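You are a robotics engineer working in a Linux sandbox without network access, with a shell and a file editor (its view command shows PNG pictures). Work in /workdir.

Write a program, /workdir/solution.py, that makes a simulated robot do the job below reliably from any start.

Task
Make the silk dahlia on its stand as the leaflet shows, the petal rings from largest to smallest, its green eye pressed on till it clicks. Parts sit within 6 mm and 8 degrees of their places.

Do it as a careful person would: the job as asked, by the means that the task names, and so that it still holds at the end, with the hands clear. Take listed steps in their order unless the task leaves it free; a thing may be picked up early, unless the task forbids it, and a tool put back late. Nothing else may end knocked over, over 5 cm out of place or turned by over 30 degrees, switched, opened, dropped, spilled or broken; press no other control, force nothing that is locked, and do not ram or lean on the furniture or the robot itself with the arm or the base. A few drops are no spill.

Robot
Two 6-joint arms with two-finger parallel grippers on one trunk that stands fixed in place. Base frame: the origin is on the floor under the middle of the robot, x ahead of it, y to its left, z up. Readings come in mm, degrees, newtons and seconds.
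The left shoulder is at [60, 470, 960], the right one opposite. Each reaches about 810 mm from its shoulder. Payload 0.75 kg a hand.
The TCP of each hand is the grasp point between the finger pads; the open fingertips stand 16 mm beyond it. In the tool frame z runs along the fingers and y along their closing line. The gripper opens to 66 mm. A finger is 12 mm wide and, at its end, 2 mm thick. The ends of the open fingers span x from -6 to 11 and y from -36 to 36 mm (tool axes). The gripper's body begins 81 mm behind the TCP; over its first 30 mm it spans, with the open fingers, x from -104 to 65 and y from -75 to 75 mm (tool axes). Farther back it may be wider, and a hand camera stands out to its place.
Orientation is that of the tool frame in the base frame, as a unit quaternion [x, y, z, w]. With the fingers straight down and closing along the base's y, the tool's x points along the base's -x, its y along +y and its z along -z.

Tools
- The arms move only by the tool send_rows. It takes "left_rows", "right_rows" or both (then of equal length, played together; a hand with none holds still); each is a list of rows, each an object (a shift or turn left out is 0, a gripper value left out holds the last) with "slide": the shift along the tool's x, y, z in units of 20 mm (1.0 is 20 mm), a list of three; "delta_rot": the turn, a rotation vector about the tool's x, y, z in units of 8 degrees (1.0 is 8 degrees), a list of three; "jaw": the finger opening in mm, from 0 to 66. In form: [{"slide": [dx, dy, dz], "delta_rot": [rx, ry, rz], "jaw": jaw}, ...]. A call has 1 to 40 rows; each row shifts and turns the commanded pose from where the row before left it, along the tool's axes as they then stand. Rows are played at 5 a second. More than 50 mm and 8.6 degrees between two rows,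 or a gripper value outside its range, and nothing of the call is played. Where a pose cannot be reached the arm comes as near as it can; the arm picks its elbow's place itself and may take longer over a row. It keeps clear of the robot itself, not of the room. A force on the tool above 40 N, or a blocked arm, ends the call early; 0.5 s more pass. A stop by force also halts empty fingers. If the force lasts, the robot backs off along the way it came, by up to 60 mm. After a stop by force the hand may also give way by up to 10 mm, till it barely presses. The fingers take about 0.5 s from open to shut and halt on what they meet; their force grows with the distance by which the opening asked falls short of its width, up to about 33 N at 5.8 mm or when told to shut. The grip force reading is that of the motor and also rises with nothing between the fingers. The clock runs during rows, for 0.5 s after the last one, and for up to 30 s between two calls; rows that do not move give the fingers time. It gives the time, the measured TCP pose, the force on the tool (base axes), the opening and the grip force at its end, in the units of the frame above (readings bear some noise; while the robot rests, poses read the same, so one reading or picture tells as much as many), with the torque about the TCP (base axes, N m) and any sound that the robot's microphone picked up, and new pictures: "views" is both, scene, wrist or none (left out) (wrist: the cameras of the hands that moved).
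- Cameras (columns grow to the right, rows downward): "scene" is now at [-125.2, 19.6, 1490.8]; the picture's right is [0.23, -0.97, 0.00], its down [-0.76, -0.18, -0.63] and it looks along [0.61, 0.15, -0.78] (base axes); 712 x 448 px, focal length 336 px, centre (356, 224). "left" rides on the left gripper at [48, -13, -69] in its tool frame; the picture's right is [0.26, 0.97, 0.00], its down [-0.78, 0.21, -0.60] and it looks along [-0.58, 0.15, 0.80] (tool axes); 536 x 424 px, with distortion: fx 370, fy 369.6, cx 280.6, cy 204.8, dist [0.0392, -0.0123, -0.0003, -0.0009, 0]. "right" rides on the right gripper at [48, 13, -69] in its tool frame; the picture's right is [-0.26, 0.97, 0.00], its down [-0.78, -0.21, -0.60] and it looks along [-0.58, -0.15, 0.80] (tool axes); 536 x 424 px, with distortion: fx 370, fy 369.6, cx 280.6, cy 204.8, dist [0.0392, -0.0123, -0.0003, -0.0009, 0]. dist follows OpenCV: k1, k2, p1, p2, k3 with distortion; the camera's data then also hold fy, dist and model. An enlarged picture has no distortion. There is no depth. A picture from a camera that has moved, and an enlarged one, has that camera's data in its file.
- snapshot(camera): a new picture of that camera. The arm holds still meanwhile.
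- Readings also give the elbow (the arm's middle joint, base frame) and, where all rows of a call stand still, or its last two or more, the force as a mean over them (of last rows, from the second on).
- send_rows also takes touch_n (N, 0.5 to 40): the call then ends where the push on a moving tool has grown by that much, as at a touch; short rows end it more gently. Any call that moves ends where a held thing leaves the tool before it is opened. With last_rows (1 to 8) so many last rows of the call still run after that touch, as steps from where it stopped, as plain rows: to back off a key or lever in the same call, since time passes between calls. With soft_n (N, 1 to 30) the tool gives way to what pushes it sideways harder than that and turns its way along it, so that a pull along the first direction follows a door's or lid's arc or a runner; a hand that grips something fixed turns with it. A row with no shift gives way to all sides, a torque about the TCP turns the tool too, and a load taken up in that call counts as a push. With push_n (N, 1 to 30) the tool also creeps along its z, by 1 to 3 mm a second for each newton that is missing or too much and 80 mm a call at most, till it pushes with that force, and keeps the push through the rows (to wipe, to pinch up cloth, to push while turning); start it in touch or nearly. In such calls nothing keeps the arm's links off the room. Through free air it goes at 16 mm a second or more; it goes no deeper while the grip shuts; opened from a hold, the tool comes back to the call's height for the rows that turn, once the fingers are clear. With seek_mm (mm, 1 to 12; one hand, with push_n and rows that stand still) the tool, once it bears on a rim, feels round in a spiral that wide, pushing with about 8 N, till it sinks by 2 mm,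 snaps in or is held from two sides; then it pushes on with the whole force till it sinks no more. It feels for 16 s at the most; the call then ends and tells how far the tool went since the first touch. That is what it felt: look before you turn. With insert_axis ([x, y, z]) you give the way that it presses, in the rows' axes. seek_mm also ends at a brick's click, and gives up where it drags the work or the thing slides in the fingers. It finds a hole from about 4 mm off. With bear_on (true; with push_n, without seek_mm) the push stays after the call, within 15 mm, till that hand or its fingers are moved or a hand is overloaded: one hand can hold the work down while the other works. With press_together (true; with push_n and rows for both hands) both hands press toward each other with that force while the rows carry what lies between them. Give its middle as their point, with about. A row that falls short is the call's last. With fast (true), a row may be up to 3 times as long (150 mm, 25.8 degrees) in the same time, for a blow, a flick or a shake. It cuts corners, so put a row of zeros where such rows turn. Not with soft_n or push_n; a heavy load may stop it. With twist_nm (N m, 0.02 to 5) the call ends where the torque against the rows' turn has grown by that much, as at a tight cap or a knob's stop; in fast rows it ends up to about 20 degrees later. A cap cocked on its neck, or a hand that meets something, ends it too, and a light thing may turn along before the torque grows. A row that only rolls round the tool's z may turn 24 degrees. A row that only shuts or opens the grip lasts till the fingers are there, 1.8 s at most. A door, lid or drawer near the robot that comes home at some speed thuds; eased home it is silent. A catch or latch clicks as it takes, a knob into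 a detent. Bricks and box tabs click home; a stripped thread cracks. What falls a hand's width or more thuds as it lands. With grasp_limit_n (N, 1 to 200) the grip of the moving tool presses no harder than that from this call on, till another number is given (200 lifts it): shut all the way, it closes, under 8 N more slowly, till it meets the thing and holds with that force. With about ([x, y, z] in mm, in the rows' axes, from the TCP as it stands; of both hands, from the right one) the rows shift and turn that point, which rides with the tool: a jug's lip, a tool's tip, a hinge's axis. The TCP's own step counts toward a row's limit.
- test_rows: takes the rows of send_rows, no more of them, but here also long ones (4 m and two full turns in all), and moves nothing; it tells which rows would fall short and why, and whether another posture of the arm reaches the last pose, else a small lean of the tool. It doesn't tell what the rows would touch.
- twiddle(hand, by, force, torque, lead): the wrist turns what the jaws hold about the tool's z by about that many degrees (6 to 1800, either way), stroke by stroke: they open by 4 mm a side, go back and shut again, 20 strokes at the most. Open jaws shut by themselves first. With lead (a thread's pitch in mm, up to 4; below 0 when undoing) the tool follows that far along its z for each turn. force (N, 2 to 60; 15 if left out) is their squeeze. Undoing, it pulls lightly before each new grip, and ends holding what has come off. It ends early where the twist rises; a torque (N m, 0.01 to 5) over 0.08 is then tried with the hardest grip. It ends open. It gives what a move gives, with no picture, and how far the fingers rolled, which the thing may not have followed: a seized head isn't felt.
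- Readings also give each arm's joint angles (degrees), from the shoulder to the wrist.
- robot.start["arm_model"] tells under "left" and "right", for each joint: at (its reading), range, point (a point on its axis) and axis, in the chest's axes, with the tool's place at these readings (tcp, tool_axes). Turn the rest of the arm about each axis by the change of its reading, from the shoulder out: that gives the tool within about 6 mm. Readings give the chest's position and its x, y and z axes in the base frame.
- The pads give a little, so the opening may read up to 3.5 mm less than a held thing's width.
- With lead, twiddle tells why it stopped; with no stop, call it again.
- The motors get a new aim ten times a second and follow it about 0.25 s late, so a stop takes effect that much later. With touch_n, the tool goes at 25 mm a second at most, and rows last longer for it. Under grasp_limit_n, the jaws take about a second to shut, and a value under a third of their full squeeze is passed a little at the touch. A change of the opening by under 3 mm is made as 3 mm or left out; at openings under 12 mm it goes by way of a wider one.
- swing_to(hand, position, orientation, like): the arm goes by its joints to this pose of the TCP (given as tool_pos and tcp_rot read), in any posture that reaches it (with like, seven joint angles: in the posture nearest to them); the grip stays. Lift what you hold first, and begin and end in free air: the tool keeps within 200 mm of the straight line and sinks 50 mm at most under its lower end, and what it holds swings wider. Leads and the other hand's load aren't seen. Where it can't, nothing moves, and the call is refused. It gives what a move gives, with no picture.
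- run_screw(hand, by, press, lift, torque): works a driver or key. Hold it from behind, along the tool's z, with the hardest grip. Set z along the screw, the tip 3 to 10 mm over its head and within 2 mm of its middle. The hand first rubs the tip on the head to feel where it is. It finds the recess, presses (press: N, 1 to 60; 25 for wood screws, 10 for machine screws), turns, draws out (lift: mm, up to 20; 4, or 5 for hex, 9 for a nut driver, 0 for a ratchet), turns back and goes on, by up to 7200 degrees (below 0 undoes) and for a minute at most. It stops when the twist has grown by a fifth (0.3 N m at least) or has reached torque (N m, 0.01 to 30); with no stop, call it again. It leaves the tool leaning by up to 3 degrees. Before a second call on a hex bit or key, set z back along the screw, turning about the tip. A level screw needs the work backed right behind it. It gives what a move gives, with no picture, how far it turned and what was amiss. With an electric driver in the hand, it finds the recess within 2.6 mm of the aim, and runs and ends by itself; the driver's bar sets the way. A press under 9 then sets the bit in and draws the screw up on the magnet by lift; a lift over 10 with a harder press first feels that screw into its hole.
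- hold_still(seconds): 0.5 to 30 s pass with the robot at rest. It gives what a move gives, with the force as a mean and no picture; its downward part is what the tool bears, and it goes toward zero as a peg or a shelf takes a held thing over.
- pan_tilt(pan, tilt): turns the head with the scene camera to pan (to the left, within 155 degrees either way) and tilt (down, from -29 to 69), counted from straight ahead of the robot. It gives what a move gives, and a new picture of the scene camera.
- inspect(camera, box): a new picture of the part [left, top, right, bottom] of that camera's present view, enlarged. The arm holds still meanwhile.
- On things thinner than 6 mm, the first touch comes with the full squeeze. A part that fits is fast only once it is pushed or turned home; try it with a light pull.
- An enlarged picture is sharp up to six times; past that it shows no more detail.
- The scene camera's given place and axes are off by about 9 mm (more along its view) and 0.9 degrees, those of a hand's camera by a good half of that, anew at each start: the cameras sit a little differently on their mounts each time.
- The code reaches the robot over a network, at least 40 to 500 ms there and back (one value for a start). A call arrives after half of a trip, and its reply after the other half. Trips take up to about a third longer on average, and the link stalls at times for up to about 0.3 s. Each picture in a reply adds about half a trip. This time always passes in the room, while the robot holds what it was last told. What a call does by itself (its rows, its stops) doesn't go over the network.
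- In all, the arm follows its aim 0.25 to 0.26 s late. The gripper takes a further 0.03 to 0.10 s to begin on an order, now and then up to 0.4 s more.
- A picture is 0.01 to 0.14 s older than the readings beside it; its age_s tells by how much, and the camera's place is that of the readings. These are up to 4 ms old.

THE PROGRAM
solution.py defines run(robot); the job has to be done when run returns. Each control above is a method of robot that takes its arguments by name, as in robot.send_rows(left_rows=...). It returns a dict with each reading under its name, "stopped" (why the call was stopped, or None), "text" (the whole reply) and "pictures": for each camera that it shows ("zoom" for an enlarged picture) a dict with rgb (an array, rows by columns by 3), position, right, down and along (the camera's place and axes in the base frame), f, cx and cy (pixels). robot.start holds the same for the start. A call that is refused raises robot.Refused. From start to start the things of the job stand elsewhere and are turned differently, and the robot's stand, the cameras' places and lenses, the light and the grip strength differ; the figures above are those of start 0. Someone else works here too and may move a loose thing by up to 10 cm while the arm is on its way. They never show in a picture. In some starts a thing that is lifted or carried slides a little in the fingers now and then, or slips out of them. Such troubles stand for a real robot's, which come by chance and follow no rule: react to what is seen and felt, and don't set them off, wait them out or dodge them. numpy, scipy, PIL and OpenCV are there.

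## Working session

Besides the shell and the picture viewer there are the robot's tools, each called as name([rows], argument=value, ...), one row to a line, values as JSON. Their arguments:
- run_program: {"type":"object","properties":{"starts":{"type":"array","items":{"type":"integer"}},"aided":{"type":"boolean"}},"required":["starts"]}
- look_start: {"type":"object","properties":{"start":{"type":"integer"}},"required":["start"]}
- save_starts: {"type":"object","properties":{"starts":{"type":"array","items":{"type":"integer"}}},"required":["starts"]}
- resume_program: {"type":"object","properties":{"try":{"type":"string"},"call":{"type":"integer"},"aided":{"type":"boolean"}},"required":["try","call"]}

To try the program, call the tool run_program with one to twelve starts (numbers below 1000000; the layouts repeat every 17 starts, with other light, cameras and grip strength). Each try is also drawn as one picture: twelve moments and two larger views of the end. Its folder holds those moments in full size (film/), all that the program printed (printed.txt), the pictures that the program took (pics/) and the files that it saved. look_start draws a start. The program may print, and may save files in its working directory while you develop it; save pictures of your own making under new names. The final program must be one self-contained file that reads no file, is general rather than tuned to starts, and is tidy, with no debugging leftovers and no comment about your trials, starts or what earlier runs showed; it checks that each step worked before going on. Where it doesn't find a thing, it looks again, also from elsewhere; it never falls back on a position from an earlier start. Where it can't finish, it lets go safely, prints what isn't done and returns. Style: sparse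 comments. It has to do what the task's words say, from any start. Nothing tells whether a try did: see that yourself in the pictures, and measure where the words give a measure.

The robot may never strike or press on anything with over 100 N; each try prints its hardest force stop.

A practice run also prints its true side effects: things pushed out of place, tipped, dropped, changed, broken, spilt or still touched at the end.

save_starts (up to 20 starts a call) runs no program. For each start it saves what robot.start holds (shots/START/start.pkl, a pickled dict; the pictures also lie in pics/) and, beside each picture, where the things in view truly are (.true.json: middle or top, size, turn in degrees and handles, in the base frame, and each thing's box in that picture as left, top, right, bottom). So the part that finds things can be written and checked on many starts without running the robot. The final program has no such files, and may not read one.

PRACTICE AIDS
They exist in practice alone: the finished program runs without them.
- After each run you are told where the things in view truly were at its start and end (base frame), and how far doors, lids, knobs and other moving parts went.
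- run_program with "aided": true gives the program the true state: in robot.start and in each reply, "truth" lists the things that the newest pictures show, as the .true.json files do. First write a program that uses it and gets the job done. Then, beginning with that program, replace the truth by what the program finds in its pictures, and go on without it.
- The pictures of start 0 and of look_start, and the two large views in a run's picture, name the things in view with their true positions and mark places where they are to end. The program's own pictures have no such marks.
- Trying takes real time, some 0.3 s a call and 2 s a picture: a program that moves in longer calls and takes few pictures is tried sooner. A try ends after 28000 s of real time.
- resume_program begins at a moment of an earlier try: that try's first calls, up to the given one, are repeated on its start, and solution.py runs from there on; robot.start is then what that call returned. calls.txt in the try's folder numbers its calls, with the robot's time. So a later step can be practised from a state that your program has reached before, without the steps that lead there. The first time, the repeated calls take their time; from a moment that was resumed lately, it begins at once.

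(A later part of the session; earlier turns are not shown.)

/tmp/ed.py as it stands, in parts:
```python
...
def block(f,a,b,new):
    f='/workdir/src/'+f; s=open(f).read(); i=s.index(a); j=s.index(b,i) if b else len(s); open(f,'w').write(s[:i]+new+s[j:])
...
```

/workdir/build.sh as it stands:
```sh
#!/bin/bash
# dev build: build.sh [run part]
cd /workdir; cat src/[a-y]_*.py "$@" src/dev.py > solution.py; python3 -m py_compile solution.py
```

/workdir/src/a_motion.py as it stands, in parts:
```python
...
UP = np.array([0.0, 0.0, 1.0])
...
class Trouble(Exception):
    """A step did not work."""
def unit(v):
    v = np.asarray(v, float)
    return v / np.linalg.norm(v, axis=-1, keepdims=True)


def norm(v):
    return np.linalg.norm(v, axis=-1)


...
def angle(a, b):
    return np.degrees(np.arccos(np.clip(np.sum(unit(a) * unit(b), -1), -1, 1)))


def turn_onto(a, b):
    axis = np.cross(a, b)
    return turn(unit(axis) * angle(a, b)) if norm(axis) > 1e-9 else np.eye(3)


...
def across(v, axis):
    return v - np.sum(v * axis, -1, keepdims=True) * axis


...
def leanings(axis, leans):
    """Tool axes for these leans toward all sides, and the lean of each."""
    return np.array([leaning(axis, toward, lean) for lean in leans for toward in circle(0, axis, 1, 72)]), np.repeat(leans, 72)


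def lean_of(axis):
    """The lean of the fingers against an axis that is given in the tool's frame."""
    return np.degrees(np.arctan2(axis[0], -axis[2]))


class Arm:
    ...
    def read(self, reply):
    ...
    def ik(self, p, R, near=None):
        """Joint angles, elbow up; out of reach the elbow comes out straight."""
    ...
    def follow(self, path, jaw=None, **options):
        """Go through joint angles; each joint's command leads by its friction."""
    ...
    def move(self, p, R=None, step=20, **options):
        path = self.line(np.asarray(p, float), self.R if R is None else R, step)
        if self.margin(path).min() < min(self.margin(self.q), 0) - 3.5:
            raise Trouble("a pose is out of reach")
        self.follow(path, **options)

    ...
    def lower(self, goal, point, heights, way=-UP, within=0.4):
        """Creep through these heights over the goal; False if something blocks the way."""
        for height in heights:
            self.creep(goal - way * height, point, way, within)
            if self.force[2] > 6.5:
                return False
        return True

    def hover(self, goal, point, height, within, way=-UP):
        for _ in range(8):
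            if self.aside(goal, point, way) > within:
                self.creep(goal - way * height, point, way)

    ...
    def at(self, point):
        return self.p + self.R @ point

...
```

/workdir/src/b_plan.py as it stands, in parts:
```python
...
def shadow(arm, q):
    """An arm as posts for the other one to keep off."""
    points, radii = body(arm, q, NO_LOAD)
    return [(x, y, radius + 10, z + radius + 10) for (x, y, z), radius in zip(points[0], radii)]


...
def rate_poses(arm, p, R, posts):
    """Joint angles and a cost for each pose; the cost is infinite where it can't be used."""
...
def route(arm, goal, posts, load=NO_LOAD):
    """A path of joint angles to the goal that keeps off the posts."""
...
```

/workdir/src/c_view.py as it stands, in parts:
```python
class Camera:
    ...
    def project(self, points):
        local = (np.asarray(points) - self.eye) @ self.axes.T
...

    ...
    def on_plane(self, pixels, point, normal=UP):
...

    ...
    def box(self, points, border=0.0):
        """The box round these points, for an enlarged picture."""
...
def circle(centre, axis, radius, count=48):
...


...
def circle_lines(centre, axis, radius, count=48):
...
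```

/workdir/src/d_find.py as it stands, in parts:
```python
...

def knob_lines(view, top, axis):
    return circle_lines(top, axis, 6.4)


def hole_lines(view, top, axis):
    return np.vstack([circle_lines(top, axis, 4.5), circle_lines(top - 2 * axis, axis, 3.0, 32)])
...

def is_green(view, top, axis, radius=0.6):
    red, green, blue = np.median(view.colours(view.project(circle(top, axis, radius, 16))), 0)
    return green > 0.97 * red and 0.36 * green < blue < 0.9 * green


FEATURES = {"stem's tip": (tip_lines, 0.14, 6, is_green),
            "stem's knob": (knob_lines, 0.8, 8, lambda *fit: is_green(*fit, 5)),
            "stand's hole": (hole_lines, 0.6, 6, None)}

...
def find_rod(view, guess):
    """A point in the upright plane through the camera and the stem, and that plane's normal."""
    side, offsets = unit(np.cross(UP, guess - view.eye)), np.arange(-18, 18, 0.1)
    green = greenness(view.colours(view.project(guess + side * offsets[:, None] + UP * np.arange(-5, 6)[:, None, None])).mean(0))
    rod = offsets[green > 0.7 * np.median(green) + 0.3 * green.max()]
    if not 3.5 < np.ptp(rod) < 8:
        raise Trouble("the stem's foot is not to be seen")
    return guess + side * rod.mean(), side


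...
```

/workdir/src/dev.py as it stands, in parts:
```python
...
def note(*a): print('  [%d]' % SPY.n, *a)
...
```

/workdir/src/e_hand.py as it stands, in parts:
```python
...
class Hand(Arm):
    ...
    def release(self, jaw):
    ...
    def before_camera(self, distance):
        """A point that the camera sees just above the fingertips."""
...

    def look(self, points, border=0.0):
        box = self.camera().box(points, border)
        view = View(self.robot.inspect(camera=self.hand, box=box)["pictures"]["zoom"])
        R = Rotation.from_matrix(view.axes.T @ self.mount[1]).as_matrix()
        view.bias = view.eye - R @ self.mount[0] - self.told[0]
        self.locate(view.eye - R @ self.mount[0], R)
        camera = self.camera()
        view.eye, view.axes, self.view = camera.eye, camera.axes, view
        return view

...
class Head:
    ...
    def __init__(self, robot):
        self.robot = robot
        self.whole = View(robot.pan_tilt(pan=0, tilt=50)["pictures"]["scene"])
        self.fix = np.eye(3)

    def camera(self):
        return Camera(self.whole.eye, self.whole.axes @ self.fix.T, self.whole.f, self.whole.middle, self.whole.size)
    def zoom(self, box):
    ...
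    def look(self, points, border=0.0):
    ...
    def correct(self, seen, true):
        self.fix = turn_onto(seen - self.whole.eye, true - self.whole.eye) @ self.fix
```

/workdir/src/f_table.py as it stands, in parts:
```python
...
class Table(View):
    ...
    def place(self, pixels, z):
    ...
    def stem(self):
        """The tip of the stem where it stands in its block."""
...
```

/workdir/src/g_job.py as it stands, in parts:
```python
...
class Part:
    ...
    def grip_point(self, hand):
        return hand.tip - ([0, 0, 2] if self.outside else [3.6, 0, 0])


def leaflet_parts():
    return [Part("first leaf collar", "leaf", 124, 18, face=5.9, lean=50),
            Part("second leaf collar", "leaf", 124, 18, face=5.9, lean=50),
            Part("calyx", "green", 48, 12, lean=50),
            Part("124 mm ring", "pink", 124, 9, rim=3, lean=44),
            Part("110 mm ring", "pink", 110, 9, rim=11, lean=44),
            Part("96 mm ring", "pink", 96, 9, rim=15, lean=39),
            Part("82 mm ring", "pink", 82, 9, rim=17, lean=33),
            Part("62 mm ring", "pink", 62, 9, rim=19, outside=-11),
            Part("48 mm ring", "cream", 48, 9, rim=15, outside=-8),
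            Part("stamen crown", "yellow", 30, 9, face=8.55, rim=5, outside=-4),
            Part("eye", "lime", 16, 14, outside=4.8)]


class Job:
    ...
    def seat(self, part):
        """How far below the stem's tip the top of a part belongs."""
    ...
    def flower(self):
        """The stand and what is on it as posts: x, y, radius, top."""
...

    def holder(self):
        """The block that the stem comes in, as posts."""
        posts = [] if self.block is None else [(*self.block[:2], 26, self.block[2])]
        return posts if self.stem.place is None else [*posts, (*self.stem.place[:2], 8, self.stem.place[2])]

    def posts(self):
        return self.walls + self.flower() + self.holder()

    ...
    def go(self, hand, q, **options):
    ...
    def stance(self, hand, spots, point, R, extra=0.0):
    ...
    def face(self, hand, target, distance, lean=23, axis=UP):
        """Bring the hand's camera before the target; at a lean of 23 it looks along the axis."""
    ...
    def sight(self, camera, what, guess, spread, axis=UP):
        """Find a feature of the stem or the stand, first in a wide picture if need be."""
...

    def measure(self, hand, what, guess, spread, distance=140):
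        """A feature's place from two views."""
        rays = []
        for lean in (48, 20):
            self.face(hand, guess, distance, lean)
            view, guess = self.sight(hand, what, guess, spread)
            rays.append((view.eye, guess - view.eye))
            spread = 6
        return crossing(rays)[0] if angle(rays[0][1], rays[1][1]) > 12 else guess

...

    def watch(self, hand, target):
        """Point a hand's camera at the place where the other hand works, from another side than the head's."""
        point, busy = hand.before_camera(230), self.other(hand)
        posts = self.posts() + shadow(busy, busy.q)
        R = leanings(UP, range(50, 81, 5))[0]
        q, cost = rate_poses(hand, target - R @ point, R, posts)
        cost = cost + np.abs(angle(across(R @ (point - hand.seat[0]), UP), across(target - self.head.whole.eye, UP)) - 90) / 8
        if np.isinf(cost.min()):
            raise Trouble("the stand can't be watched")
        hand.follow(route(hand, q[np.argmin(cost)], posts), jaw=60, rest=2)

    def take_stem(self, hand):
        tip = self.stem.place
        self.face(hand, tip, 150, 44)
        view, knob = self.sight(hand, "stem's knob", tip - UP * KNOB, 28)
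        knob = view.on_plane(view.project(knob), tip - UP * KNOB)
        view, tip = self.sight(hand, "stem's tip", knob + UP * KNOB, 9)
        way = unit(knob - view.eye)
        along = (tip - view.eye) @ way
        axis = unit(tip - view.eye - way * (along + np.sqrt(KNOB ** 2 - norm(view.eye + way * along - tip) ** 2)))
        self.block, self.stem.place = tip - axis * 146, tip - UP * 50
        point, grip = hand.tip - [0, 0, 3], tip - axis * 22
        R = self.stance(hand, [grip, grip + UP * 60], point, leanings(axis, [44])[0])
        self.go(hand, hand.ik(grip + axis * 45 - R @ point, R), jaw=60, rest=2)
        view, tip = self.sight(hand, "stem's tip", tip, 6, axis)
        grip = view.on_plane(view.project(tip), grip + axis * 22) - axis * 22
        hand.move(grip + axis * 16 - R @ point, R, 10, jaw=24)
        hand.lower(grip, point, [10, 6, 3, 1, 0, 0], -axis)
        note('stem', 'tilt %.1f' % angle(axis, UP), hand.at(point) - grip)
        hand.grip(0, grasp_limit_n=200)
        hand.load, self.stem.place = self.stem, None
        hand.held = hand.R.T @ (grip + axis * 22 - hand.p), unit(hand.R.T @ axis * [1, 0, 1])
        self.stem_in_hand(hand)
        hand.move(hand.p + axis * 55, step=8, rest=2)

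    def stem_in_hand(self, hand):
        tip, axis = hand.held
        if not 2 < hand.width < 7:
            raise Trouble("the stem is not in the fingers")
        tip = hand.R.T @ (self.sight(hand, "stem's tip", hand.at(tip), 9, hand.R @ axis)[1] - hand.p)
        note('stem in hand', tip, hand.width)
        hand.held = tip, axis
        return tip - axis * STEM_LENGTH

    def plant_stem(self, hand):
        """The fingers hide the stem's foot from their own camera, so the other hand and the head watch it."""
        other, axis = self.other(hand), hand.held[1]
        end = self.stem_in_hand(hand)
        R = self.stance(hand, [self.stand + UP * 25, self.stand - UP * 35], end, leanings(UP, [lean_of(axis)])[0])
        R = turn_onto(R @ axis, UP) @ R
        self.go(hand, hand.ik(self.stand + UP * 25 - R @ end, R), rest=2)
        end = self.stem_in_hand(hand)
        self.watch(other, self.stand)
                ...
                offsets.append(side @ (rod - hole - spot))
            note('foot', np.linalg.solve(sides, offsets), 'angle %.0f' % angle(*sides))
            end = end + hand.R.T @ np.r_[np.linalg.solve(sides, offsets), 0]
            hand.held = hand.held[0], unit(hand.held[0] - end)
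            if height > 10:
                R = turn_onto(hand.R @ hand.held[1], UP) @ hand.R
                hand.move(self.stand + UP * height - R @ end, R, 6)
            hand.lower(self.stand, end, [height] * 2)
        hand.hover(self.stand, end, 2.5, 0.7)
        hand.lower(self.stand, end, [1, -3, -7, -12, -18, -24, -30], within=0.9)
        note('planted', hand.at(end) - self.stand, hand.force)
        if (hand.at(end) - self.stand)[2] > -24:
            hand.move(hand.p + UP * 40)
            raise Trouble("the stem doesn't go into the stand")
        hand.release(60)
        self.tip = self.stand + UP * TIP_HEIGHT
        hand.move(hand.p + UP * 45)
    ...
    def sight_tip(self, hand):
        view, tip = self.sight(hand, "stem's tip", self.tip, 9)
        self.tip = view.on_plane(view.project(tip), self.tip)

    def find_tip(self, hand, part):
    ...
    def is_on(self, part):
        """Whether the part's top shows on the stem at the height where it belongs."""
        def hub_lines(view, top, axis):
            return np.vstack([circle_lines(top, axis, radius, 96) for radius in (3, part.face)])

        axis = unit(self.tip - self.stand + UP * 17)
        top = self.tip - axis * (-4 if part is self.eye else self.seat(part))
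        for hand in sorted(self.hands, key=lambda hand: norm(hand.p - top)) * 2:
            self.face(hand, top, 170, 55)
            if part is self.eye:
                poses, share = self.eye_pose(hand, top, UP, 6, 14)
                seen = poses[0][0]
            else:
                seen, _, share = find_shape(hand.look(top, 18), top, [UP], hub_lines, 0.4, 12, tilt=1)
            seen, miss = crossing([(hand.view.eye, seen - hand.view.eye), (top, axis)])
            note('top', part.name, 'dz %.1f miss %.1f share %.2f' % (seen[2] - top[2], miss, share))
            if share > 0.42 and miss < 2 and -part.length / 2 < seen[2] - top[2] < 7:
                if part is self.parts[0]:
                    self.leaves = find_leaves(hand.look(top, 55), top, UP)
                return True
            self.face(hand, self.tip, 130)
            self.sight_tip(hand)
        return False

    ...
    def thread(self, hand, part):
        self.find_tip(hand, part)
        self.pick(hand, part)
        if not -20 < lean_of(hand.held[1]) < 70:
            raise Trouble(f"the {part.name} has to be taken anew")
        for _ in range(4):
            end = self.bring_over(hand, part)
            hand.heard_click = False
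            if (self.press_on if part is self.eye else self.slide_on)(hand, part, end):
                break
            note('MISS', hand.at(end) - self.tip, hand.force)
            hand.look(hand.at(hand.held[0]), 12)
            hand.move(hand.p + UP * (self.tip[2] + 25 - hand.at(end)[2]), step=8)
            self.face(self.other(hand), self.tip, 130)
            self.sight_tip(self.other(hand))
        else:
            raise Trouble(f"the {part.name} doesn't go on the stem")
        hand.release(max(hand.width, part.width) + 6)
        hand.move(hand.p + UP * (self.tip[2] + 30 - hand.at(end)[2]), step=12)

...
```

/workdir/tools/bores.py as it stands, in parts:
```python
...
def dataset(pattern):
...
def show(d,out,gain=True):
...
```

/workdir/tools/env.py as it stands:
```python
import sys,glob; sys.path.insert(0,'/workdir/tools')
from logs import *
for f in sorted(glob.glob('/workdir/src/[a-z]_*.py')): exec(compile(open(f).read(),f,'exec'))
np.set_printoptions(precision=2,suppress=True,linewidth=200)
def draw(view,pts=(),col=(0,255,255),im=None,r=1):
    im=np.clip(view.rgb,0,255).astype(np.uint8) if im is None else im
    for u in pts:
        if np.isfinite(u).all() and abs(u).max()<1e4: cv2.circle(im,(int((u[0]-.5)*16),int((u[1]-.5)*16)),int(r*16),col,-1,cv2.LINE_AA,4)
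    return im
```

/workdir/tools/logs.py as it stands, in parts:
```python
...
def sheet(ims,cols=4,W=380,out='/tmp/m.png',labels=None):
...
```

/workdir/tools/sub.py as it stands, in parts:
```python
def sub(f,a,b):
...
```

```bash
cd /workdir && grep -h -E "calibrated|waists|^tip|foot|planted|\] tip| top | stem " runs/040*/notes.txt | cut -c1-150; python3 - <<'E'
exec(open('/workdir/tools/bores.py').read())
D=[d for d in dataset('runs/040_start25') if d['n']<46]
sheet([show(d,d['out']) for d in D],8,175,labels=[f"{d['n']} {d['out'][1]:.2f}" for d in D])
E
```

```text
  [46] calibrated left 110 mm ring 10 [ 0.   -0.03  0.06  0.73 -0.49 -0.39] scatter 0.30
tip left [ 3.13 -0.03 16.38] 0.6363636363636364
  [87] calibrated right calyx 11 [ 0.    0.11  0.07 -2.87  0.02 -2.65] scatter 0.21
tip right [ 3.09 -0.36 16.41] 0.6031746031746031
  [105] waists [-0.79  1.13] 781.8586784139707 779.3542569564069
  [115] SURVEY stem [ 601.8  -430.93  926.  ] [ 573.2  -420.39  926.  ]
  [46] calibrated left 124 mm ring 11 [ 0.    0.63 -0.13  0.11 -2.87 -1.03] scatter 0.39
tip left [ 2.8   0.16 16.91] 0.67578125
  [87] calibrated right calyx 11 [ 0.    0.11 -0.41 -3.64 -0.03 -0.14] scatter 0.14
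tip right [ 3.25 -0.24 17.21] 0.5375494071146245
  [105] waists [-0.64  0.99] 775.2520847637625 780.8946419146982
  [129] stem tilt 1.8 [-1.07  0.33 -1.02]
  [131] stem in hand [19.75 -0.01 -3.19] 3.7
  [133] stem in hand [19.76 -0.01 -3.23] 3.7
  [136] stem in hand [19.51 -0.02 -2.8 ] 3.3
  [141] TROUBLE the stem's foot is not to be seen
  [157] SURVEY stem None None
  [158] stem in hand [19.38  0.25 -2.83] 3.7
  [160] stem in hand [18.68  0.16 -3.57] 3.7
  [165] TROUBLE the stem's foot is not to be seen
  [181] SURVEY stem None None
  [182] stem in hand [18.47  0.17 -3.42] 3.7
  [184] stem in hand [18.51  0.12 -3.61] 3.7
  [189] TROUBLE the stem's foot is not to be seen
  [205] SURVEY stem None None
  [206] stem in hand [17.86  0.2  -3.38] 3.7
  [208] stem in hand [17.79  0.18 -3.35] 3.7
  [213] TROUBLE the stem's foot is not to be seen
  [229] SURVEY stem None None
  [230] stem in hand [17.6   0.19 -3.23] 3.7
  [232] stem in hand [17.56  0.19 -3.26] 3.7
  [237] TROUBLE the stem's foot is not to be seen
  [253] SURVEY stem None None
  [254] stem in hand [17.54  0.32 -3.49] 3.7
  [256] stem in hand [17.41  0.13 -3.35] 3.7
  [261] TROUBLE the stem's foot is not to be seen
Stopped, as the stem's foot is not to be seen. Not in place: stem, first leaf collar, second leaf collar, calyx, 124 mm ring, 110 mm ring, 96 mm ring,
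  [262] set down stem [ 521.5  -524.5   756.78] tilt 84
  [46] calibrated left 110 mm ring 11 [ 0.    0.17 -0.38  2.32  1.49  1.51] scatter 0.27
tip left [ 2.69  0.6  17.31] 0.5669291338582677
  [86] calibrated right calyx 11 [ 0.    0.08  0.57 -3.1  -1.9  -4.48] scatter 0.17
tip right [ 3.04  1.   18.92] 0.5976095617529881
  [105] waists [-0.6   1.61] 782.7688332656536 777.6047610429583
  [129] stem tilt 1.5 [-0.78 -0.71 -3.09]
  [131] stem in hand [20.37  1.4  -1.35] 3.3
  [133] stem in hand [20.52  1.29 -1.67] 3.3
  [135] stem in hand [20.48  1.26 -1.6 ] 3.3
  [140] foot [-0.07 -2.2 ] angle 89
  [145] foot [0.23 0.49] angle 90
  [160] planted [  0.38   0.6  -30.41] [-0.6 -0.5  1.1]
  [167] tip [  1.15  -0.23 144.45]
  [228] top first leaf collar dz -0.9 miss 0.5 share 0.74
  [277] top second leaf collar dz 2.8 miss 0.1 share 0.60
  [325] top calyx dz 0.5 miss 0.6 share 0.56
  [372] top 124 mm ring dz 1.6 miss 0.3 share 0.85
  [417] top 110 mm ring dz 1.2 miss 0.3 share 0.85
  [464] top 96 mm ring dz 1.5 miss 0.1 share 0.85
  [512] top 82 mm ring dz 1.7 miss 0.8 share 0.80
  [558] top 62 mm ring dz 1.8 miss 2.2 share 0.42
  [563] top 62 mm ring dz 1.4 miss 0.2 share 0.77
  [610] top 48 mm ring dz 1.1 miss 0.2 share 0.72
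  [654] top stamen crown dz 0.9 miss 0.6 share 0.80
  [706] top eye dz -1.9 miss 1.0 share 0.88
  [44] calibrated left 82 mm ring 11 [-0.    0.16  0.16  2.04  0.31  1.65] scatter 0.25
tip left [ 2.7   0.05 17.69] 0.578125
  [85] calibrated right calyx 11 [ 0.    0.21  0.01  1.24 -0.97  1.74] scatter 0.26
tip right [ 3.18 -0.58 17.7 ] 0.6153846153846154
  [103] waists [-0.32  0.01] 781.7412984682481 776.7271910230103
  [111] SURVEY stem [ 557.5  -377.54  926.  ] [ 548.46 -354.2   926.  ]
  [125] stem tilt 2.3 [-0.08  0.08 -0.7 ]
  [127] stem in hand [19.   -0.51 -1.97] 3.4
  [129] stem in hand [18.89 -0.66 -1.46] 3.4
  [132] stem in hand [18.75 -0.66 -1.25] 3.4
  [137] foot [-0.47 -1.77] angle 101
  [142] foot [-1.13  0.22] angle 99
  [157] planted [  0.17   0.16 -32.  ] [1.3 0.8 1.3]
  [164] tip [  0.04   0.79 143.11]
  [218] top first leaf collar dz 1.5 miss 0.3 share 0.76
  [273] top second leaf collar dz 1.4 miss 0.3 share 0.72
  [320] top calyx dz 1.0 miss 0.2 share 0.52
  [367] top 124 mm ring dz 1.7 miss 0.0 share 0.87
  [414] top 110 mm ring dz 0.7 miss 0.0 share 0.83
  [459] top 96 mm ring dz 1.7 miss 4.7 share 0.48
  [464] top 96 mm ring dz 1.6 miss 0.2 share 0.74
  [511] top 82 mm ring dz 0.1 miss 0.3 share 0.55
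  [559] top 62 mm ring dz 1.3 miss 0.1 share 0.80
  [600] top 48 mm ring dz 1.6 miss 0.3 share 0.77
  [650] top stamen crown dz 1.2 miss 0.1 share 0.80
  [703] top eye dz 0.0 miss 0.0 share 0.00
  [44] calibrated left 110 mm ring 11 [ 0.    0.06  0.07 -2.39  0.34 -0.86] scatter 1.71
  [93] calibrated left 124 mm ring 11 [-0.   -0.09  0.08 -2.3   0.45 -1.  ] scatter 0.16
tip left [ 2.58  0.44 17.18] 0.5697211155378487
  [133] calibrated right calyx 11 [-0.    0.12  0.56  0.76 -0.93 -1.2 ] scatter 0.18
tip right [ 3.01  0.02 18.06] 0.6245059288537549
  [151] waists [ 1.02 -0.31] 780.2345484767868 776.6353221795711
  [173] stem tilt 2.3 [ 0.01  0.44 -1.29]
  [175] stem in hand [18.79  0.24 -1.23] 3.4
  [177] stem in hand [18.87  0.25 -1.41] 3.4
  [179] stem in hand [18.82  0.26 -1.28] 3.4
  [184] foot [-0.37 -1.57] angle 88
  [189] foot [-0.15 -0.09] angle 87
  [201] planted [  0.25  -1.4  -31.51] [-2.4 -1.8  1.3]
  [208] tip [  0.12  -1.13 144.23]
  [262] top first leaf collar dz 0.9 miss 0.5 share 0.67
  [318] top second leaf collar dz -0.9 miss 0.1 share 0.70
  [369] top calyx dz -0.2 miss 0.2 share 0.45
  [421] top 124 mm ring dz 0.4 miss 0.4 share 0.81
  [468] top 110 mm ring dz 2.9 miss 0.2 share 0.81
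  [516] top 96 mm ring dz 0.9 miss 0.5 share 0.46
  [559] top 82 mm ring dz 2.3 miss 0.4 share 0.78
  [611] top 62 mm ring dz 1.2 miss 0.3 share 0.73
  [654] top 48 mm ring dz 1.0 miss 0.5 share 0.54
  [694] top stamen crown dz 0.9 miss 0.1 share 0.81
  [742] top eye dz 2.9 miss 0.3 share 0.90
  [44] calibrated left 124 mm ring 9 [ 0.   -0.1   0.71  0.38 -0.02 -0.99] scatter 0.07
tip left [ 2.99  0.5  17.32] 0.608
  [85] calibrated right 62 mm ring 11 [ 0.   -0.01 -0.2  -0.12 -1.22  0.16] scatter 0.21
tip right [ 2.99 -0.29 17.5 ] 0.5490196078431373
  [103] waists [0.5  0.53] 779.2168464425008 780.8212049495282
```

View /tmp/m.png

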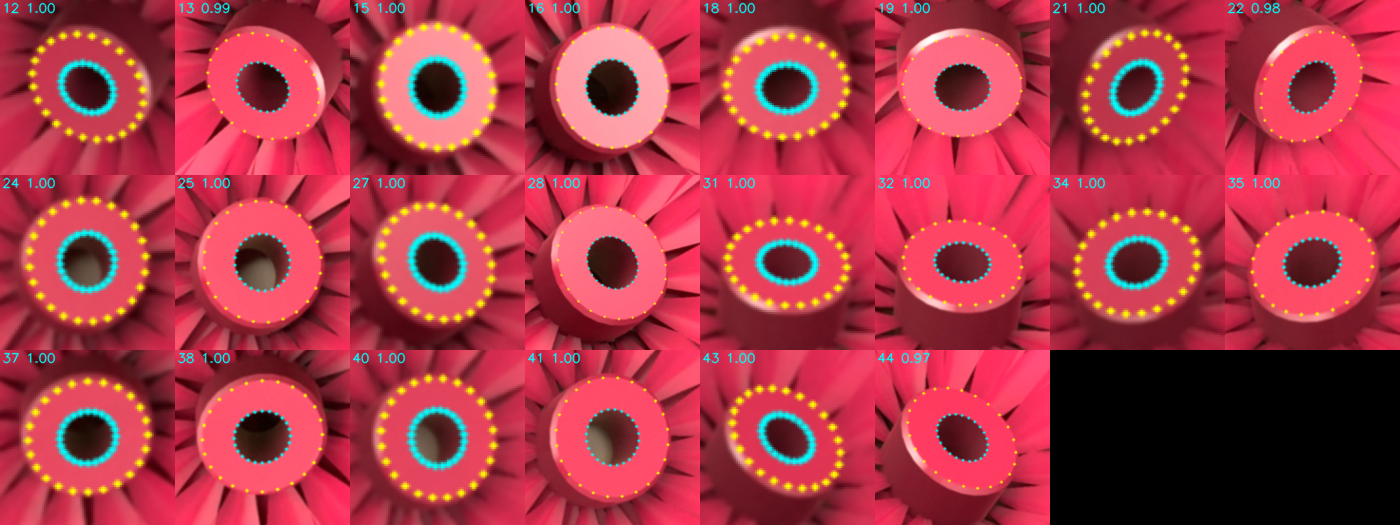

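```bash
cd /workdir && cat tools/sub.py && python3 - <<'E'
import re,sys; sys.path.insert(0,'tools')
from sub import sub
g='g_job.py'
s=open('src/g_job.py').read()
a=s.index('    def watch(self'); b=s.index('    def stem_in_hand')
s=s[:a]+'''    def take_stem(self, hand):
        tip = self.stem.place
        self.face(hand, tip, 150, (50, 35, 62)[self.tries % 3])
        tip = self.sight_level(hand, "stem's tip", tip, 30)
        self.block, self.stem.place = tip - UP * 146, tip - UP * 50
        point = hand.tip - [0, 0, 3]
        R = self.stance(hand, [tip - UP * 22, tip + UP * 40], point, leanings(UP, [44])[0])
        self.go(hand, hand.ik(tip + UP * 23 - R @ point, R), jaw=60, rest=2)
        tip = self.sight_level(hand, "stem's tip", tip, 8)
        grip = tip - UP * 22
        hand.move(grip + UP * 16 - R @ point, R, 10, jaw=24)
        hand.lower(grip, point, [10, 6, 3, 1, 0, 0])
        note('stem', hand.at(point) - grip)
        hand.grip(0, grasp_limit_n=200)
        hand.load, self.stem.place = self.stem, None
        hand.held = hand.R.T @ (tip - hand.p), unit(hand.R[2] * [1, 0, 1])
        self.stem_in_hand(hand)
        hand.move(hand.p + UP * 55, step=8, rest=2)

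'''+s[b:]
a=s.index('    def plant_stem'); b=s.index("        hand.hover(self.stand, end, 2.5")
s=s[:a]+'''    def find_foot(self, hand, foot):
        """The fingers hide the stem's foot from their own camera, so the other hand looks at it from two sides."""
        other, posts = self.other(hand), self.posts() + shadow(hand, hand.q)
        point, R = other.before_camera(230), leanings(UP, range(50, 81, 5))[0]
        q, cost = rate_poses(other, self.stand - R @ point, R, posts)
        sights = unit(across(R @ (point - other.seat[0]), UP))
        pairs = cost[:, None] + cost + 20 * (sights @ sights.T) ** 2
        if np.isinf(pairs.min()):
            raise Trouble("the stand can't be watched")
        sides, offsets = [], []
        for k in np.unravel_index(np.argmin(pairs), pairs.shape):
            other.follow(route(other, q[k], posts), jaw=60, rest=2)
            spot = self.sight_level(other, "stand's hole", self.stand, 12) + foot - self.stand + UP * 10
            offset, side = find_rod(other.look(spot, 26), spot)
            sides.append(side[:2])
            offsets.append(offset)
        note('foot', np.linalg.solve(sides, offsets), 'angle %.0f' % angle(*sides))
        return foot + np.r_[np.linalg.solve(sides, offsets), 0]

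    def plant_stem(self, hand):
        axis, end = hand.held[1], self.stem_in_hand(hand)
        R = self.stance(hand, [self.stand + UP * 25, self.stand - UP * 35], end, leanings(UP, [lean_of(axis)])[0])
        R = turn_onto(R @ axis, UP) @ R
        self.go(hand, hand.ik(self.stand + UP * 22 - R @ end, R), rest=2)
        for _ in range(3):
            guess = self.stem_in_hand(hand)
            end = hand.R.T @ (self.find_foot(hand, hand.at(guess)) - hand.p)
            hand.held = hand.held[0], unit(hand.held[0] - end)
            R = turn_onto(hand.R @ hand.held[1], UP) @ hand.R
            hand.move(self.stand + UP * 15 - R @ end, R, 6)
            if norm(end - guess) < 5:
                break
        hand.lower(self.stand, end, [10, 6, 4])
'''+s[b:]
open('src/g_job.py','w').write(s)
sub(g,'''    def measure(self, hand''','''    def sight_level(self, hand, what, guess, spread):
        """A feature's place from one view, where its height is known."""
        view, point = self.sight(hand, what, guess, spread)
        return view.on_plane(view.project(point), guess)

    def measure(self, hand''')
sub(g,'''        view, tip = self.sight(hand, "stem's tip", self.tip, 9)
        self.tip = view.on_plane(view.project(tip), self.tip)
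''','''        self.tip = self.sight_level(hand, "stem's tip", self.tip, 9)
''')
sub(g,'''        posts = [] if self.block is None else [(*self.block[:2], 26, self.block[2])]
        return posts if self.stem.place is None else [*posts, (*self.stem.place[:2], 8, self.stem.place[2])]''',
'''        posts = [] if self.block is None else [(*self.block[:2], 26, self.block[2])]
        return posts if self.stem.place is None else [*posts, (*self.stem.place[:2], 8 + doubt, self.stem.place[2])]''')
sub(g,'def holder(self):','def holder(self, doubt=0):')
sub(g,'self.walls + self.flower() + self.holder()','self.walls + self.flower() + self.holder(self.head.doubt)')
sub('e_hand.py','''        self.fix = np.eye(3)

    def camera''','''        self.fix, self.doubt = np.eye(3), 45

    def camera''')
sub('e_hand.py','''        self.fix = turn_onto(seen - self.whole.eye, true - self.whole.eye) @ self.fix''','''        self.fix, self.doubt = turn_onto(seen - self.whole.eye, true - self.whole.eye) @ self.fix, 12''')
sub('e_hand.py','''    def look(self, points, border=0.0):
        return self.zoom(self.camera().box(points, border))

''','')
sub('d_find.py','''def knob_lines(view, top, axis):
    return circle_lines(top, axis, 6.4)


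''','')
sub('d_find.py','''            "stem's knob": (knob_lines, 0.8, 8, lambda *fit: is_green(*fit, 5)),
''','')
sub('d_find.py','def is_green(view, top, axis, radius=0.6):','def is_green(view, top, axis):')
sub('d_find.py','circle(top, axis, radius, 16))), 0)','circle(top, axis, 0.6, 16))), 0)')
sub('d_find.py','''    """A point in the upright plane through the camera and the stem, and that plane's normal."""
    side, offsets = unit(np.cross(UP, guess - view.eye)), np.arange(-18, 18, 0.1)''','''    """How far the stem lies to the side of the guess, and that side's direction."""
    side, offsets = unit(np.cross(UP, guess - view.eye)), np.arange(-24, 24, 0.1)''')
sub('d_find.py','return guess + side * rod.mean(), side','return rod.mean(), side')
sub(g,'''        return hand.tip - ([0, 0, 2] if self.outside else [3.6, 0, 0])''','''        return hand.tip - ([2, 0, 1.5] if self.colour == "lime" else [0, 0, 2] if self.outside else [3.6, 0, 0])''')
sub(g,'outside=4.8','outside=4.7')
sub(g,'''        hand.release(max(hand.width, part.width) + 6)
''','''        hand.release(max(hand.width, part.width) + (4 if part is self.eye else 6))
        if part is self.eye:
            hand.move(hand.p + UP * 14 - unit(across(hand.R[:, 0], UP)) * 14, step=5)
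''')
sub(g,'''            self.face(hand, self.tip, 130)
            self.sight_tip(hand)
        return False''','''            if part is not self.eye:
                self.face(hand, self.tip, 130)
                self.sight_tip(hand)
        return False''')
E
./build.sh; grep -n "stem.place" src/*.py | cut -c1-140
```

```text
def sub(f,a,b):
    f='/workdir/src/'+f
    s=open(f).read(); assert s.count(a)==1,(f,a,s.count(a)); open(f,'w').write(s.replace(a,b))
src/g_job.py:65:        return posts if self.stem.place is None else [*posts, (*self.stem.place[:2], 8 + doubt, self.stem.place[2])]
src/g_job.py:77:            self.stem.place = table.stem()
src/g_job.py:78:            if self.stem.place is not None:
src/g_job.py:79:                self.block = self.stem.place - UP * 146
src/g_job.py:224:        tip = self.stem.place
src/g_job.py:227:        self.block, self.stem.place = tip - UP * 146, tip - UP * 50
src/g_job.py:237:        hand.load, self.stem.place = self.stem, None
```

run_program(starts=[35,37,47,41,44,48,50,46], aided=true)

```text
start 35: the program ran to its end; ended at 733 s after 443 calls; force stops 0; side effects: none; picture: runs/041_start35/film.png
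truly, at the start (base frame, mm): flower stand middle [397.0, -22.0, 760.0], turned 150.0 degrees; dahlia stem middle [570.0, -413.0, 837.0], turned -90.0 degrees; dahlia leaf collar middle [532.0, -295.0, 757.0], turned -90.0 degrees; dahlia leaf collar middle [599.0, -295.0, 757.0], turned -90.0 degrees; dahlia calyx middle [464.0, -254.0, 754.0], turned -90.0 degrees; petal ring middle [564.0, 324.0, 754.0], turned -108.0 degrees; petal ring middle [366.0, 146.0, 758.0], turned -164.0 degrees; petal ring middle [299.0, 351.0, 757.0], turned -160.0 degrees; petal ring middle [561.0, 175.0, 761.0], turned -135.0 degrees; petal ring middle [349.0, -265.0, 762.0], turned 27.0 degrees; petal ring middle [418.0, -447.0, 760.0], turned 105.0 degrees; stamen crown middle [523.0, -434.0, 755.0], turned 156.0 degrees; flower eye middle [593.0, -478.0, 747.0], turned -56.0 degrees; dahlia trimmings board middle [483.0, -334.0, 757.0], turned -90.0 degrees; dahlia parts board middle [452.0, 232.0, 747.0], turned -93.0 degrees
truly, at the end (base frame, mm): flower stand middle [397.0, -22.0, 760.0], turned 150.0 degrees; dahlia calyx middle [526.0, -541.0, 746.0], turned -28.0 degrees; petal ring middle [564.0, 324.0, 754.0], turned -108.0 degrees; petal ring middle [366.0, 146.0, 758.0], turned -164.0 degrees; petal ring middle [299.0, 351.0, 757.0], turned -160.0 degrees; petal ring middle [561.0, 175.0, 761.0], turned -135.0 degrees; petal ring middle [348.0, -266.0, 762.0], turned 27.0 degrees; petal ring middle [418.0, -447.0, 760.0], turned 105.0 degrees; stamen crown middle [523.0, -434.0, 755.0], turned 156.0 degrees; flower eye middle [593.0, -478.0, 747.0], turned -56.0 degrees; dahlia parts board middle [452.0, 232.0, 747.0], turned -93.0 degrees; dahlia trimmings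 board middle [483.0, -335.0, 757.0], turned -90.0 degrees
Stopped, as row 1 steps farther than a row can; nothing moved. Not in place: calyx, 124 mm ring, 110 mm ring, 96 mm ring, 82 mm ring, 62 mm ring, 48 mm ring, stamen crown, eye.
The left hand could not be put away: row 1 steps farther than a row can; nothing moved

start 37: the program ran to its end; ended at 1267 s after 794 calls; force stops 0; side effects: none; picture: runs/041_start37/film.png
truly, at the start (base frame, mm): flower stand middle [493.0, 19.0, 760.0], turned -158.0 degrees; dahlia stem middle [552.0, -358.0, 837.0], turned -90.0 degrees; dahlia leaf collar middle [331.0, -362.0, 757.0], turned -92.0 degrees; dahlia leaf collar middle [609.0, -172.0, 757.0], turned 76.0 degrees; dahlia calyx middle [495.0, -223.0, 754.0], turned -100.0 degrees; petal ring middle [528.0, 413.0, 753.0], turned 37.0 degrees; petal ring middle [399.0, 179.0, 758.0], turned 96.0 degrees; petal ring middle [328.0, 416.0, 759.0], turned 157.0 degrees; petal ring middle [550.0, 214.0, 761.0], turned -90.0 degrees; petal ring middle [317.0, -190.0, 762.0], turned -174.0 degrees; petal ring middle [626.0, -332.0, 754.0], turned -90.0 degrees; stamen crown middle [555.0, -305.0, 755.0], turned 24.0 degrees; flower eye middle [477.0, -354.0, 755.0], turned -81.0 degrees; dahlia trimmings board middle [465.0, -280.0, 757.0], turned -90.0 degrees; dahlia parts board middle [465.0, 290.0, 747.0], turned -90.0 degrees; dahlia leaflet middle [772.0, 11.0, 873.0], turned -87.0 degrees
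truly, at the end (base frame, mm): flower stand middle [493.0, 19.0, 760.0], turned -158.0 degrees; dahlia leaf collar middle [491.0, 18.0, 811.0], turned 123.0 degrees; dahlia leaf collar middle [491.0, 18.0, 829.0], turned 129.0 degrees; petal ring middle [491.0, 18.0, 856.0], turned -119.0 degrees; petal ring middle [490.0, 18.0, 869.0], turned -147.0 degrees; petal ring middle [490.0, 18.0, 881.0], turned -34.0 degrees; petal ring middle [490.0, 17.0, 891.0], turned -46.0 degrees; petal ring middle [489.0, 17.0, 900.0], turned 25.0 degrees; petal ring middle [489.0, 17.0, 907.0], turned -97.0 degrees; stamen crown middle [489.0, 17.0, 911.0], turned 138.0 degrees; flower eye middle [489.0, 17.0, 921.0], turned 47.0 degrees; dahlia trimmings board middle [465.0, -280.0, 757.0], turned -90.0 degrees; dahlia parts board middle [466.0, 290.0, 747.0], turned -90.0 degrees

start 47: the program ran to its end; ended at 603 s after 364 calls; force stops 0; side effects: none; picture: runs/041_start47/film.png
truly, at the start (base frame, mm): flower stand middle [378.0, 20.0, 760.0], turned -20.0 degrees; dahlia stem middle [502.0, -308.0, 837.0], turned -90.0 degrees; dahlia leaf collar middle [463.0, -190.0, 757.0], turned -90.0 degrees; dahlia leaf collar middle [579.0, -160.0, 751.0], turned 91.0 degrees; dahlia calyx middle [255.0, -353.0, 749.0], turned -8.0 degrees; petal ring middle [530.0, 422.0, 754.0], turned 68.0 degrees; petal ring middle [381.0, 241.0, 758.0], turned -79.0 degrees; petal ring middle [364.0, 373.0, 760.0], turned 115.0 degrees; petal ring middle [516.0, 252.0, 761.0], turned -79.0 degrees; petal ring middle [295.0, -112.0, 762.0], turned 135.0 degrees; petal ring middle [296.0, -227.0, 760.0], turned 45.0 degrees; stamen crown middle [536.0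, -264.0, 755.0], turned 96.0 degrees; flower eye middle [310.0, -297.0, 755.0], turned 57.0 degrees; dahlia trimmings board middle [415.0, -230.0, 757.0], turned -90.0 degrees; dahlia parts board middle [419.0, 311.0, 747.0], turned -79.0 degrees; dahlia leaflet middle [739.0, 70.0, 873.0], turned -85.0 degrees
truly, at the end (base frame, mm): flower stand middle [378.0, 20.0, 760.0], turned -20.0 degrees; dahlia stem middle [377.0, 20.0, 835.0], turned -79.0 degrees; dahlia leaf collar middle [377.0, 20.0, 811.0], turned 80.0 degrees; dahlia leaf collar middle [579.0, -160.0, 751.0], turned 91.0 degrees; dahlia calyx middle [255.0, -353.0, 749.0], turned -8.0 degrees; petal ring middle [530.0, 422.0, 754.0], turned 68.0 degrees; petal ring middle [381.0, 241.0, 758.0], turned -79.0 degrees; petal ring middle [364.0, 373.0, 760.0], turned 115.0 degrees; petal ring middle [516.0, 252.0, 761.0], turned -79.0 degrees; petal ring middle [295.0, -112.0, 762.0], turned 136.0 degrees; petal ring middle [296.0, -227.0, 760.0], turned 45.0 degrees; stamen crown middle [536.0, -263.0, 755.0], turned 96.0 degrees; flower eye middle [311.0, -297.0, 755.0], turned 57.0 degrees; dahlia parts board middle [419.0, 311.0, 747.0], turned -79.0 degrees
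Stopped, as a place is out of the right hand's reach. Not in place: second leaf collar, calyx, 124 mm ring, 110 mm ring, 96 mm ring, 82 mm ring, 62 mm ring, 48 mm ring, stamen crown, eye.

start 41: the program ran to its end; ended at 1366 s after 836 calls; force stops 0; side effects: none; picture: runs/041_start41/film.png
truly, at the start (base frame, mm): flower stand middle [414.0, 54.0, 760.0], turned -13.0 degrees; dahlia stem middle [602.0, -308.0, 837.0], turned -90.0 degrees; dahlia leaf collar middle [569.0, -196.0, 757.0], turned 77.0 degrees; dahlia leaf collar middle [630.0, -190.0, 757.0], turned -90.0 degrees; dahlia calyx middle [495.0, -150.0, 754.0], turned -90.0 degrees; petal ring middle [661.0, 471.0, 754.0], turned -36.0 degrees; petal ring middle [476.0, 274.0, 758.0], turned 125.0 degrees; petal ring middle [484.0, 468.0, 760.0], turned -73.0 degrees; petal ring middle [360.0, 418.0, 754.0], turned -19.0 degrees; petal ring middle [385.0, -97.0, 755.0], turned 111.0 degrees; petal ring middle [411.0, -363.0, 753.0], turned 60.0 degrees; stamen crown middle [459.0, -254.0, 755.0], turned -123.0 degrees; flower eye middle [641.0, -313.0, 755.0], turned 131.0 degrees; dahlia trimmings board middle [515.0, -230.0, 757.0], turned -90.0 degrees; dahlia parts board middle [531.0, 381.0, 747.0], turned -90.0 degrees
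truly, at the end (base frame, mm): flower stand middle [414.0, 54.0, 760.0], turned -13.0 degrees; dahlia leaf collar middle [414.0, 55.0, 811.0], turned -70.0 degrees; petal ring middle [415.0, 56.0, 856.0], turned -112.0 degrees; petal ring middle [416.0, 56.0, 869.0], turned 130.0 degrees; petal ring middle [415.0, 57.0, 881.0], turned -70.0 degrees; petal ring middle [416.0, 57.0, 891.0], turned -31.0 degrees; petal ring middle [416.0, 57.0, 900.0], turned 29.0 degrees; petal ring middle [416.0, 57.0, 907.0], turned -157.0 degrees; stamen crown middle [416.0, 57.0, 911.0], turned 7.0 degrees; flower eye middle [641.0, -313.0, 755.0], turned 131.0 degrees; dahlia parts board middle [531.0, 381.0, 747.0], turned -90.0 degrees
Stopped, as a place is out of the right hand's reach. Not in place: eye.

start 44: the program ran to its end; ended at 1243 s after 812 calls; force stops 0; side effects: none; picture: runs/041_start44/film.png
truly, at the start (base frame, mm): flower stand middle [467.0, 85.0, 760.0], turned 151.0 degrees; dahlia stem middle [555.0, -282.0, 837.0], turned -96.0 degrees; dahlia leaf collar middle [529.0, -161.0, 757.0], turned -96.0 degrees; dahlia leaf collar middle [595.0, -168.0, 757.0], turned -96.0 degrees; dahlia calyx middle [323.0, -116.0, 750.0], turned 93.0 degrees; petal ring middle [558.0, 495.0, 754.0], turned -89.0 degrees; petal ring middle [348.0, 314.0, 758.0], turned 106.0 degrees; petal ring middle [340.0, 507.0, 760.0], turned -24.0 degrees; petal ring middle [481.0, 335.0, 761.0], turned 122.0 degrees; petal ring middle [333.0, -201.0, 762.0], turned 72.0 degrees; petal ring middle [393.0, -319.0, 754.0], turned -158.0 degrees; stamen crown middle [459.0, -306.0, 755.0], turned 175.0 degrees; flower eye middle [589.0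, -255.0, 755.0], turned 40.0 degrees; dahlia trimmings board middle [477.0, -196.0, 757.0], turned -96.0 degrees; dahlia parts board middle [434.0, 401.0, 747.0], turned -87.0 degrees
truly, at the end (base frame, mm): flower stand middle [467.0, 85.0, 760.0], turned 151.0 degrees; dahlia leaf collar middle [468.0, 84.0, 829.0], turned -63.0 degrees; dahlia leaf collar middle [467.0, 84.0, 811.0], turned -63.0 degrees; petal ring middle [468.0, 83.0, 856.0], turned -126.0 degrees; petal ring middle [468.0, 83.0, 869.0], turned -171.0 degrees; petal ring middle [468.0, 83.0, 881.0], turned 33.0 degrees; petal ring middle [469.0, 82.0, 891.0], turned 152.0 degrees; petal ring middle [469.0, 83.0, 900.0], turned -112.0 degrees; petal ring middle [469.0, 82.0, 907.0], turned 11.0 degrees; stamen crown middle [469.0, 82.0, 911.0], turned -34.0 degrees; flower eye middle [589.0, -255.0, 755.0], turned 40.0 degrees; dahlia parts board middle [434.0, 401.0, 747.0], turned -87.0 degrees
Stopped, as a place is out of the right hand's reach. Not in place: eye.

start 48: the program ran to its end; ended at 1339 s after 785 calls; force stops 0; side effects: none; picture: runs/041_start48/film.png
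truly, at the start (base frame, mm): flower stand middle [392.0, 73.0, 760.0], turned 16.0 degrees; dahlia stem middle [552.0, -258.0, 837.0], turned -90.0 degrees; dahlia leaf collar middle [327.0, -309.0, 749.0], turned -4.0 degrees; dahlia leaf collar middle [593.0, -151.0, 757.0], turned 114.0 degrees; dahlia calyx middle [497.0, -93.0, 754.0], turned -120.0 degrees; petal ring middle [599.0, 510.0, 754.0], turned -91.0 degrees; petal ring middle [384.0, 259.0, 754.0], turned -108.0 degrees; petal ring middle [335.0, 464.0, 760.0], turned -133.0 degrees; petal ring middle [581.0, 309.0, 761.0], turned 169.0 degrees; petal ring middle [303.0, -124.0, 756.0], turned 54.0 degrees; petal ring middle [360.0, -225.0, 760.0], turned -90.0 degrees; stamen crown middle [459.0, -305.0, 752.0], turned -174.0 degrees; flower eye middle [600.0, -277.0, 755.0], turned 94.0 degrees; dahlia trimmings board middle [465.0, -180.0, 757.0], turned -90.0 degrees; dahlia parts board middle [474.0, 396.0, 747.0], turned -86.0 degrees
truly, at the end (base frame, mm): flower stand middle [392.0, 74.0, 760.0], turned 16.0 degrees; dahlia leaf collar middle [390.0, 73.0, 829.0], turned 162.0 degrees; dahlia leaf collar middle [391.0, 74.0, 811.0], turned 162.0 degrees; dahlia calyx middle [389.0, 74.0, 844.0], turned 0.0 degrees; petal ring middle [389.0, 74.0, 856.0], turned -109.0 degrees; petal ring middle [389.0, 74.0, 869.0], turned -173.0 degrees; petal ring middle [389.0, 73.0, 881.0], turned 106.0 degrees; petal ring middle [388.0, 74.0, 891.0], turned 171.0 degrees; petal ring middle [388.0, 74.0, 900.0], turned -111.0 degrees; petal ring middle [388.0, 74.0, 907.0], turned 95.0 degrees; stamen crown middle [388.0, 74.0, 911.0], turned 1.0 degrees; flower eye middle [388.0, 74.0,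 921.0], turned 45.0 degrees; dahlia parts board middle [474.0, 396.0, 747.0], turned -86.0 degrees

start 50: the program ran to its end; ended at 1284 s after 755 calls; force stops 0; side effects: none; picture: runs/041_start50/film.png
truly, at the start (base frame, mm): flower stand middle [483.0, -13.0, 760.0], turned -55.0 degrees; dahlia stem middle [552.0, -308.0, 837.0], turned -90.0 degrees; dahlia leaf collar middle [513.0, -190.0, 757.0], turned -90.0 degrees; dahlia leaf collar middle [596.0, -194.0, 757.0], turned -74.0 degrees; dahlia calyx middle [445.0, -150.0, 754.0], turned -90.0 degrees; petal ring middle [517.0, 416.0, 754.0], turned -6.0 degrees; petal ring middle [339.0, 277.0, 758.0], turned 142.0 degrees; petal ring middle [350.0, 424.0, 760.0], turned -20.0 degrees; petal ring middle [531.0, 216.0, 761.0], turned -93.0 degrees; petal ring middle [324.0, -200.0, 762.0], turned -97.0 degrees; petal ring middle [372.0, -347.0, 760.0], turned 133.0 degrees; stamen crown middle [585.0, -360.0, 750.0], turned 158.0 degrees; flower eye middle [447.0, -336.0, 755.0], turned -54.0 degrees; dahlia trimmings board middle [465.0, -230.0, 757.0], turned -90.0 degrees; dahlia parts board middle [472.0, 336.0, 747.0], turned -96.0 degrees
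truly, at the end (base frame, mm): flower stand middle [483.0, -13.0, 760.0], turned -55.0 degrees; dahlia leaf collar middle [483.0, -12.0, 811.0], turned 19.0 degrees; dahlia leaf collar middle [483.0, -12.0, 829.0], turned 17.0 degrees; dahlia calyx middle [482.0, -11.0, 844.0], turned -169.0 degrees; petal ring middle [482.0, -11.0, 856.0], turned -146.0 degrees; petal ring middle [482.0, -11.0, 869.0], turned -41.0 degrees; petal ring middle [482.0, -11.0, 881.0], turned 131.0 degrees; petal ring middle [482.0, -10.0, 891.0], turned -13.0 degrees; petal ring middle [482.0, -10.0, 900.0], turned 63.0 degrees; petal ring middle [481.0, -10.0, 907.0], turned -7.0 degrees; stamen crown middle [482.0, -10.0, 911.0], turned -155.0 degrees; flower eye middle [481.0, -10.0, 921.0], turned 116.0 degrees; dahlia parts board middle [472.0, 336.0, 747.0], turned -96.0 degrees

start 46: the program ran to its end; ended at 494 s after 278 calls; force stops 0; side effects: none; picture: runs/041_start46/film.png
truly, at the start (base frame, mm): flower stand middle [487.0, 68.0, 760.0], turned -36.0 degrees; dahlia stem middle [552.0, -358.0, 837.0], turned -90.0 degrees; dahlia leaf collar middle [488.0, -148.0, 751.0], turned 107.0 degrees; dahlia leaf collar middle [578.0, -180.0, 757.0], turned 85.0 degrees; dahlia calyx middle [711.0, -326.0, 746.0], turned 99.0 degrees; petal ring middle [584.0, 381.0, 754.0], turned -26.0 degrees; petal ring middle [334.0, 172.0, 758.0], turned -12.0 degrees; petal ring middle [384.0, 416.0, 759.0], turned -46.0 degrees; petal ring middle [550.0, 214.0, 761.0], turned -90.0 degrees; petal ring middle [393.0, -197.0, 762.0], turned 75.0 degrees; petal ring middle [387.0, -375.0, 760.0], turned -161.0 degrees; stamen crown middle [558.0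, -399.0, 755.0], turned 32.0 degrees; flower eye middle [502.0, -339.0, 755.0], turned -42.0 degrees; dahlia trimmings board middle [465.0, -280.0, 757.0], turned -90.0 degrees; dahlia parts board middle [465.0, 290.0, 747.0], turned -90.0 degrees
truly, at the end (base frame, mm): flower stand middle [487.0, 68.0, 760.0], turned -36.0 degrees; dahlia stem middle [493.0, -522.0, 745.0], turned 13.0 degrees; dahlia leaf collar middle [488.0, -148.0, 751.0], turned 107.0 degrees; dahlia leaf collar middle [578.0, -180.0, 757.0], turned 85.0 degrees; dahlia calyx middle [711.0, -326.0, 746.0], turned 99.0 degrees; petal ring middle [584.0, 381.0, 754.0], turned -26.0 degrees; petal ring middle [334.0, 172.0, 758.0], turned -12.0 degrees; petal ring middle [384.0, 416.0, 759.0], turned -46.0 degrees; petal ring middle [550.0, 214.0, 761.0], turned -90.0 degrees; petal ring middle [393.0, -197.0, 762.0], turned 75.0 degrees; petal ring middle [387.0, -375.0, 760.0], turned -161.0 degrees; stamen crown middle [558.0, -399.0, 755.0], turned 32.0 degrees; flower eye middle [502.0, -339.0, 755.0], turned -42.0 degrees; dahlia parts board middle [465.0, 290.0, 747.0], turned -90.0 degrees; dahlia trimmings board middle [465.0, -280.0, 757.0], turned -90.0 degrees
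Stopped, as the stem's foot is not to be seen. Not in place: stem, first leaf collar, second leaf collar, calyx, 124 mm ring, 110 mm ring, 96 mm ring, 82 mm ring, 62 mm ring, 48 mm ring, stamen crown, eye.
```

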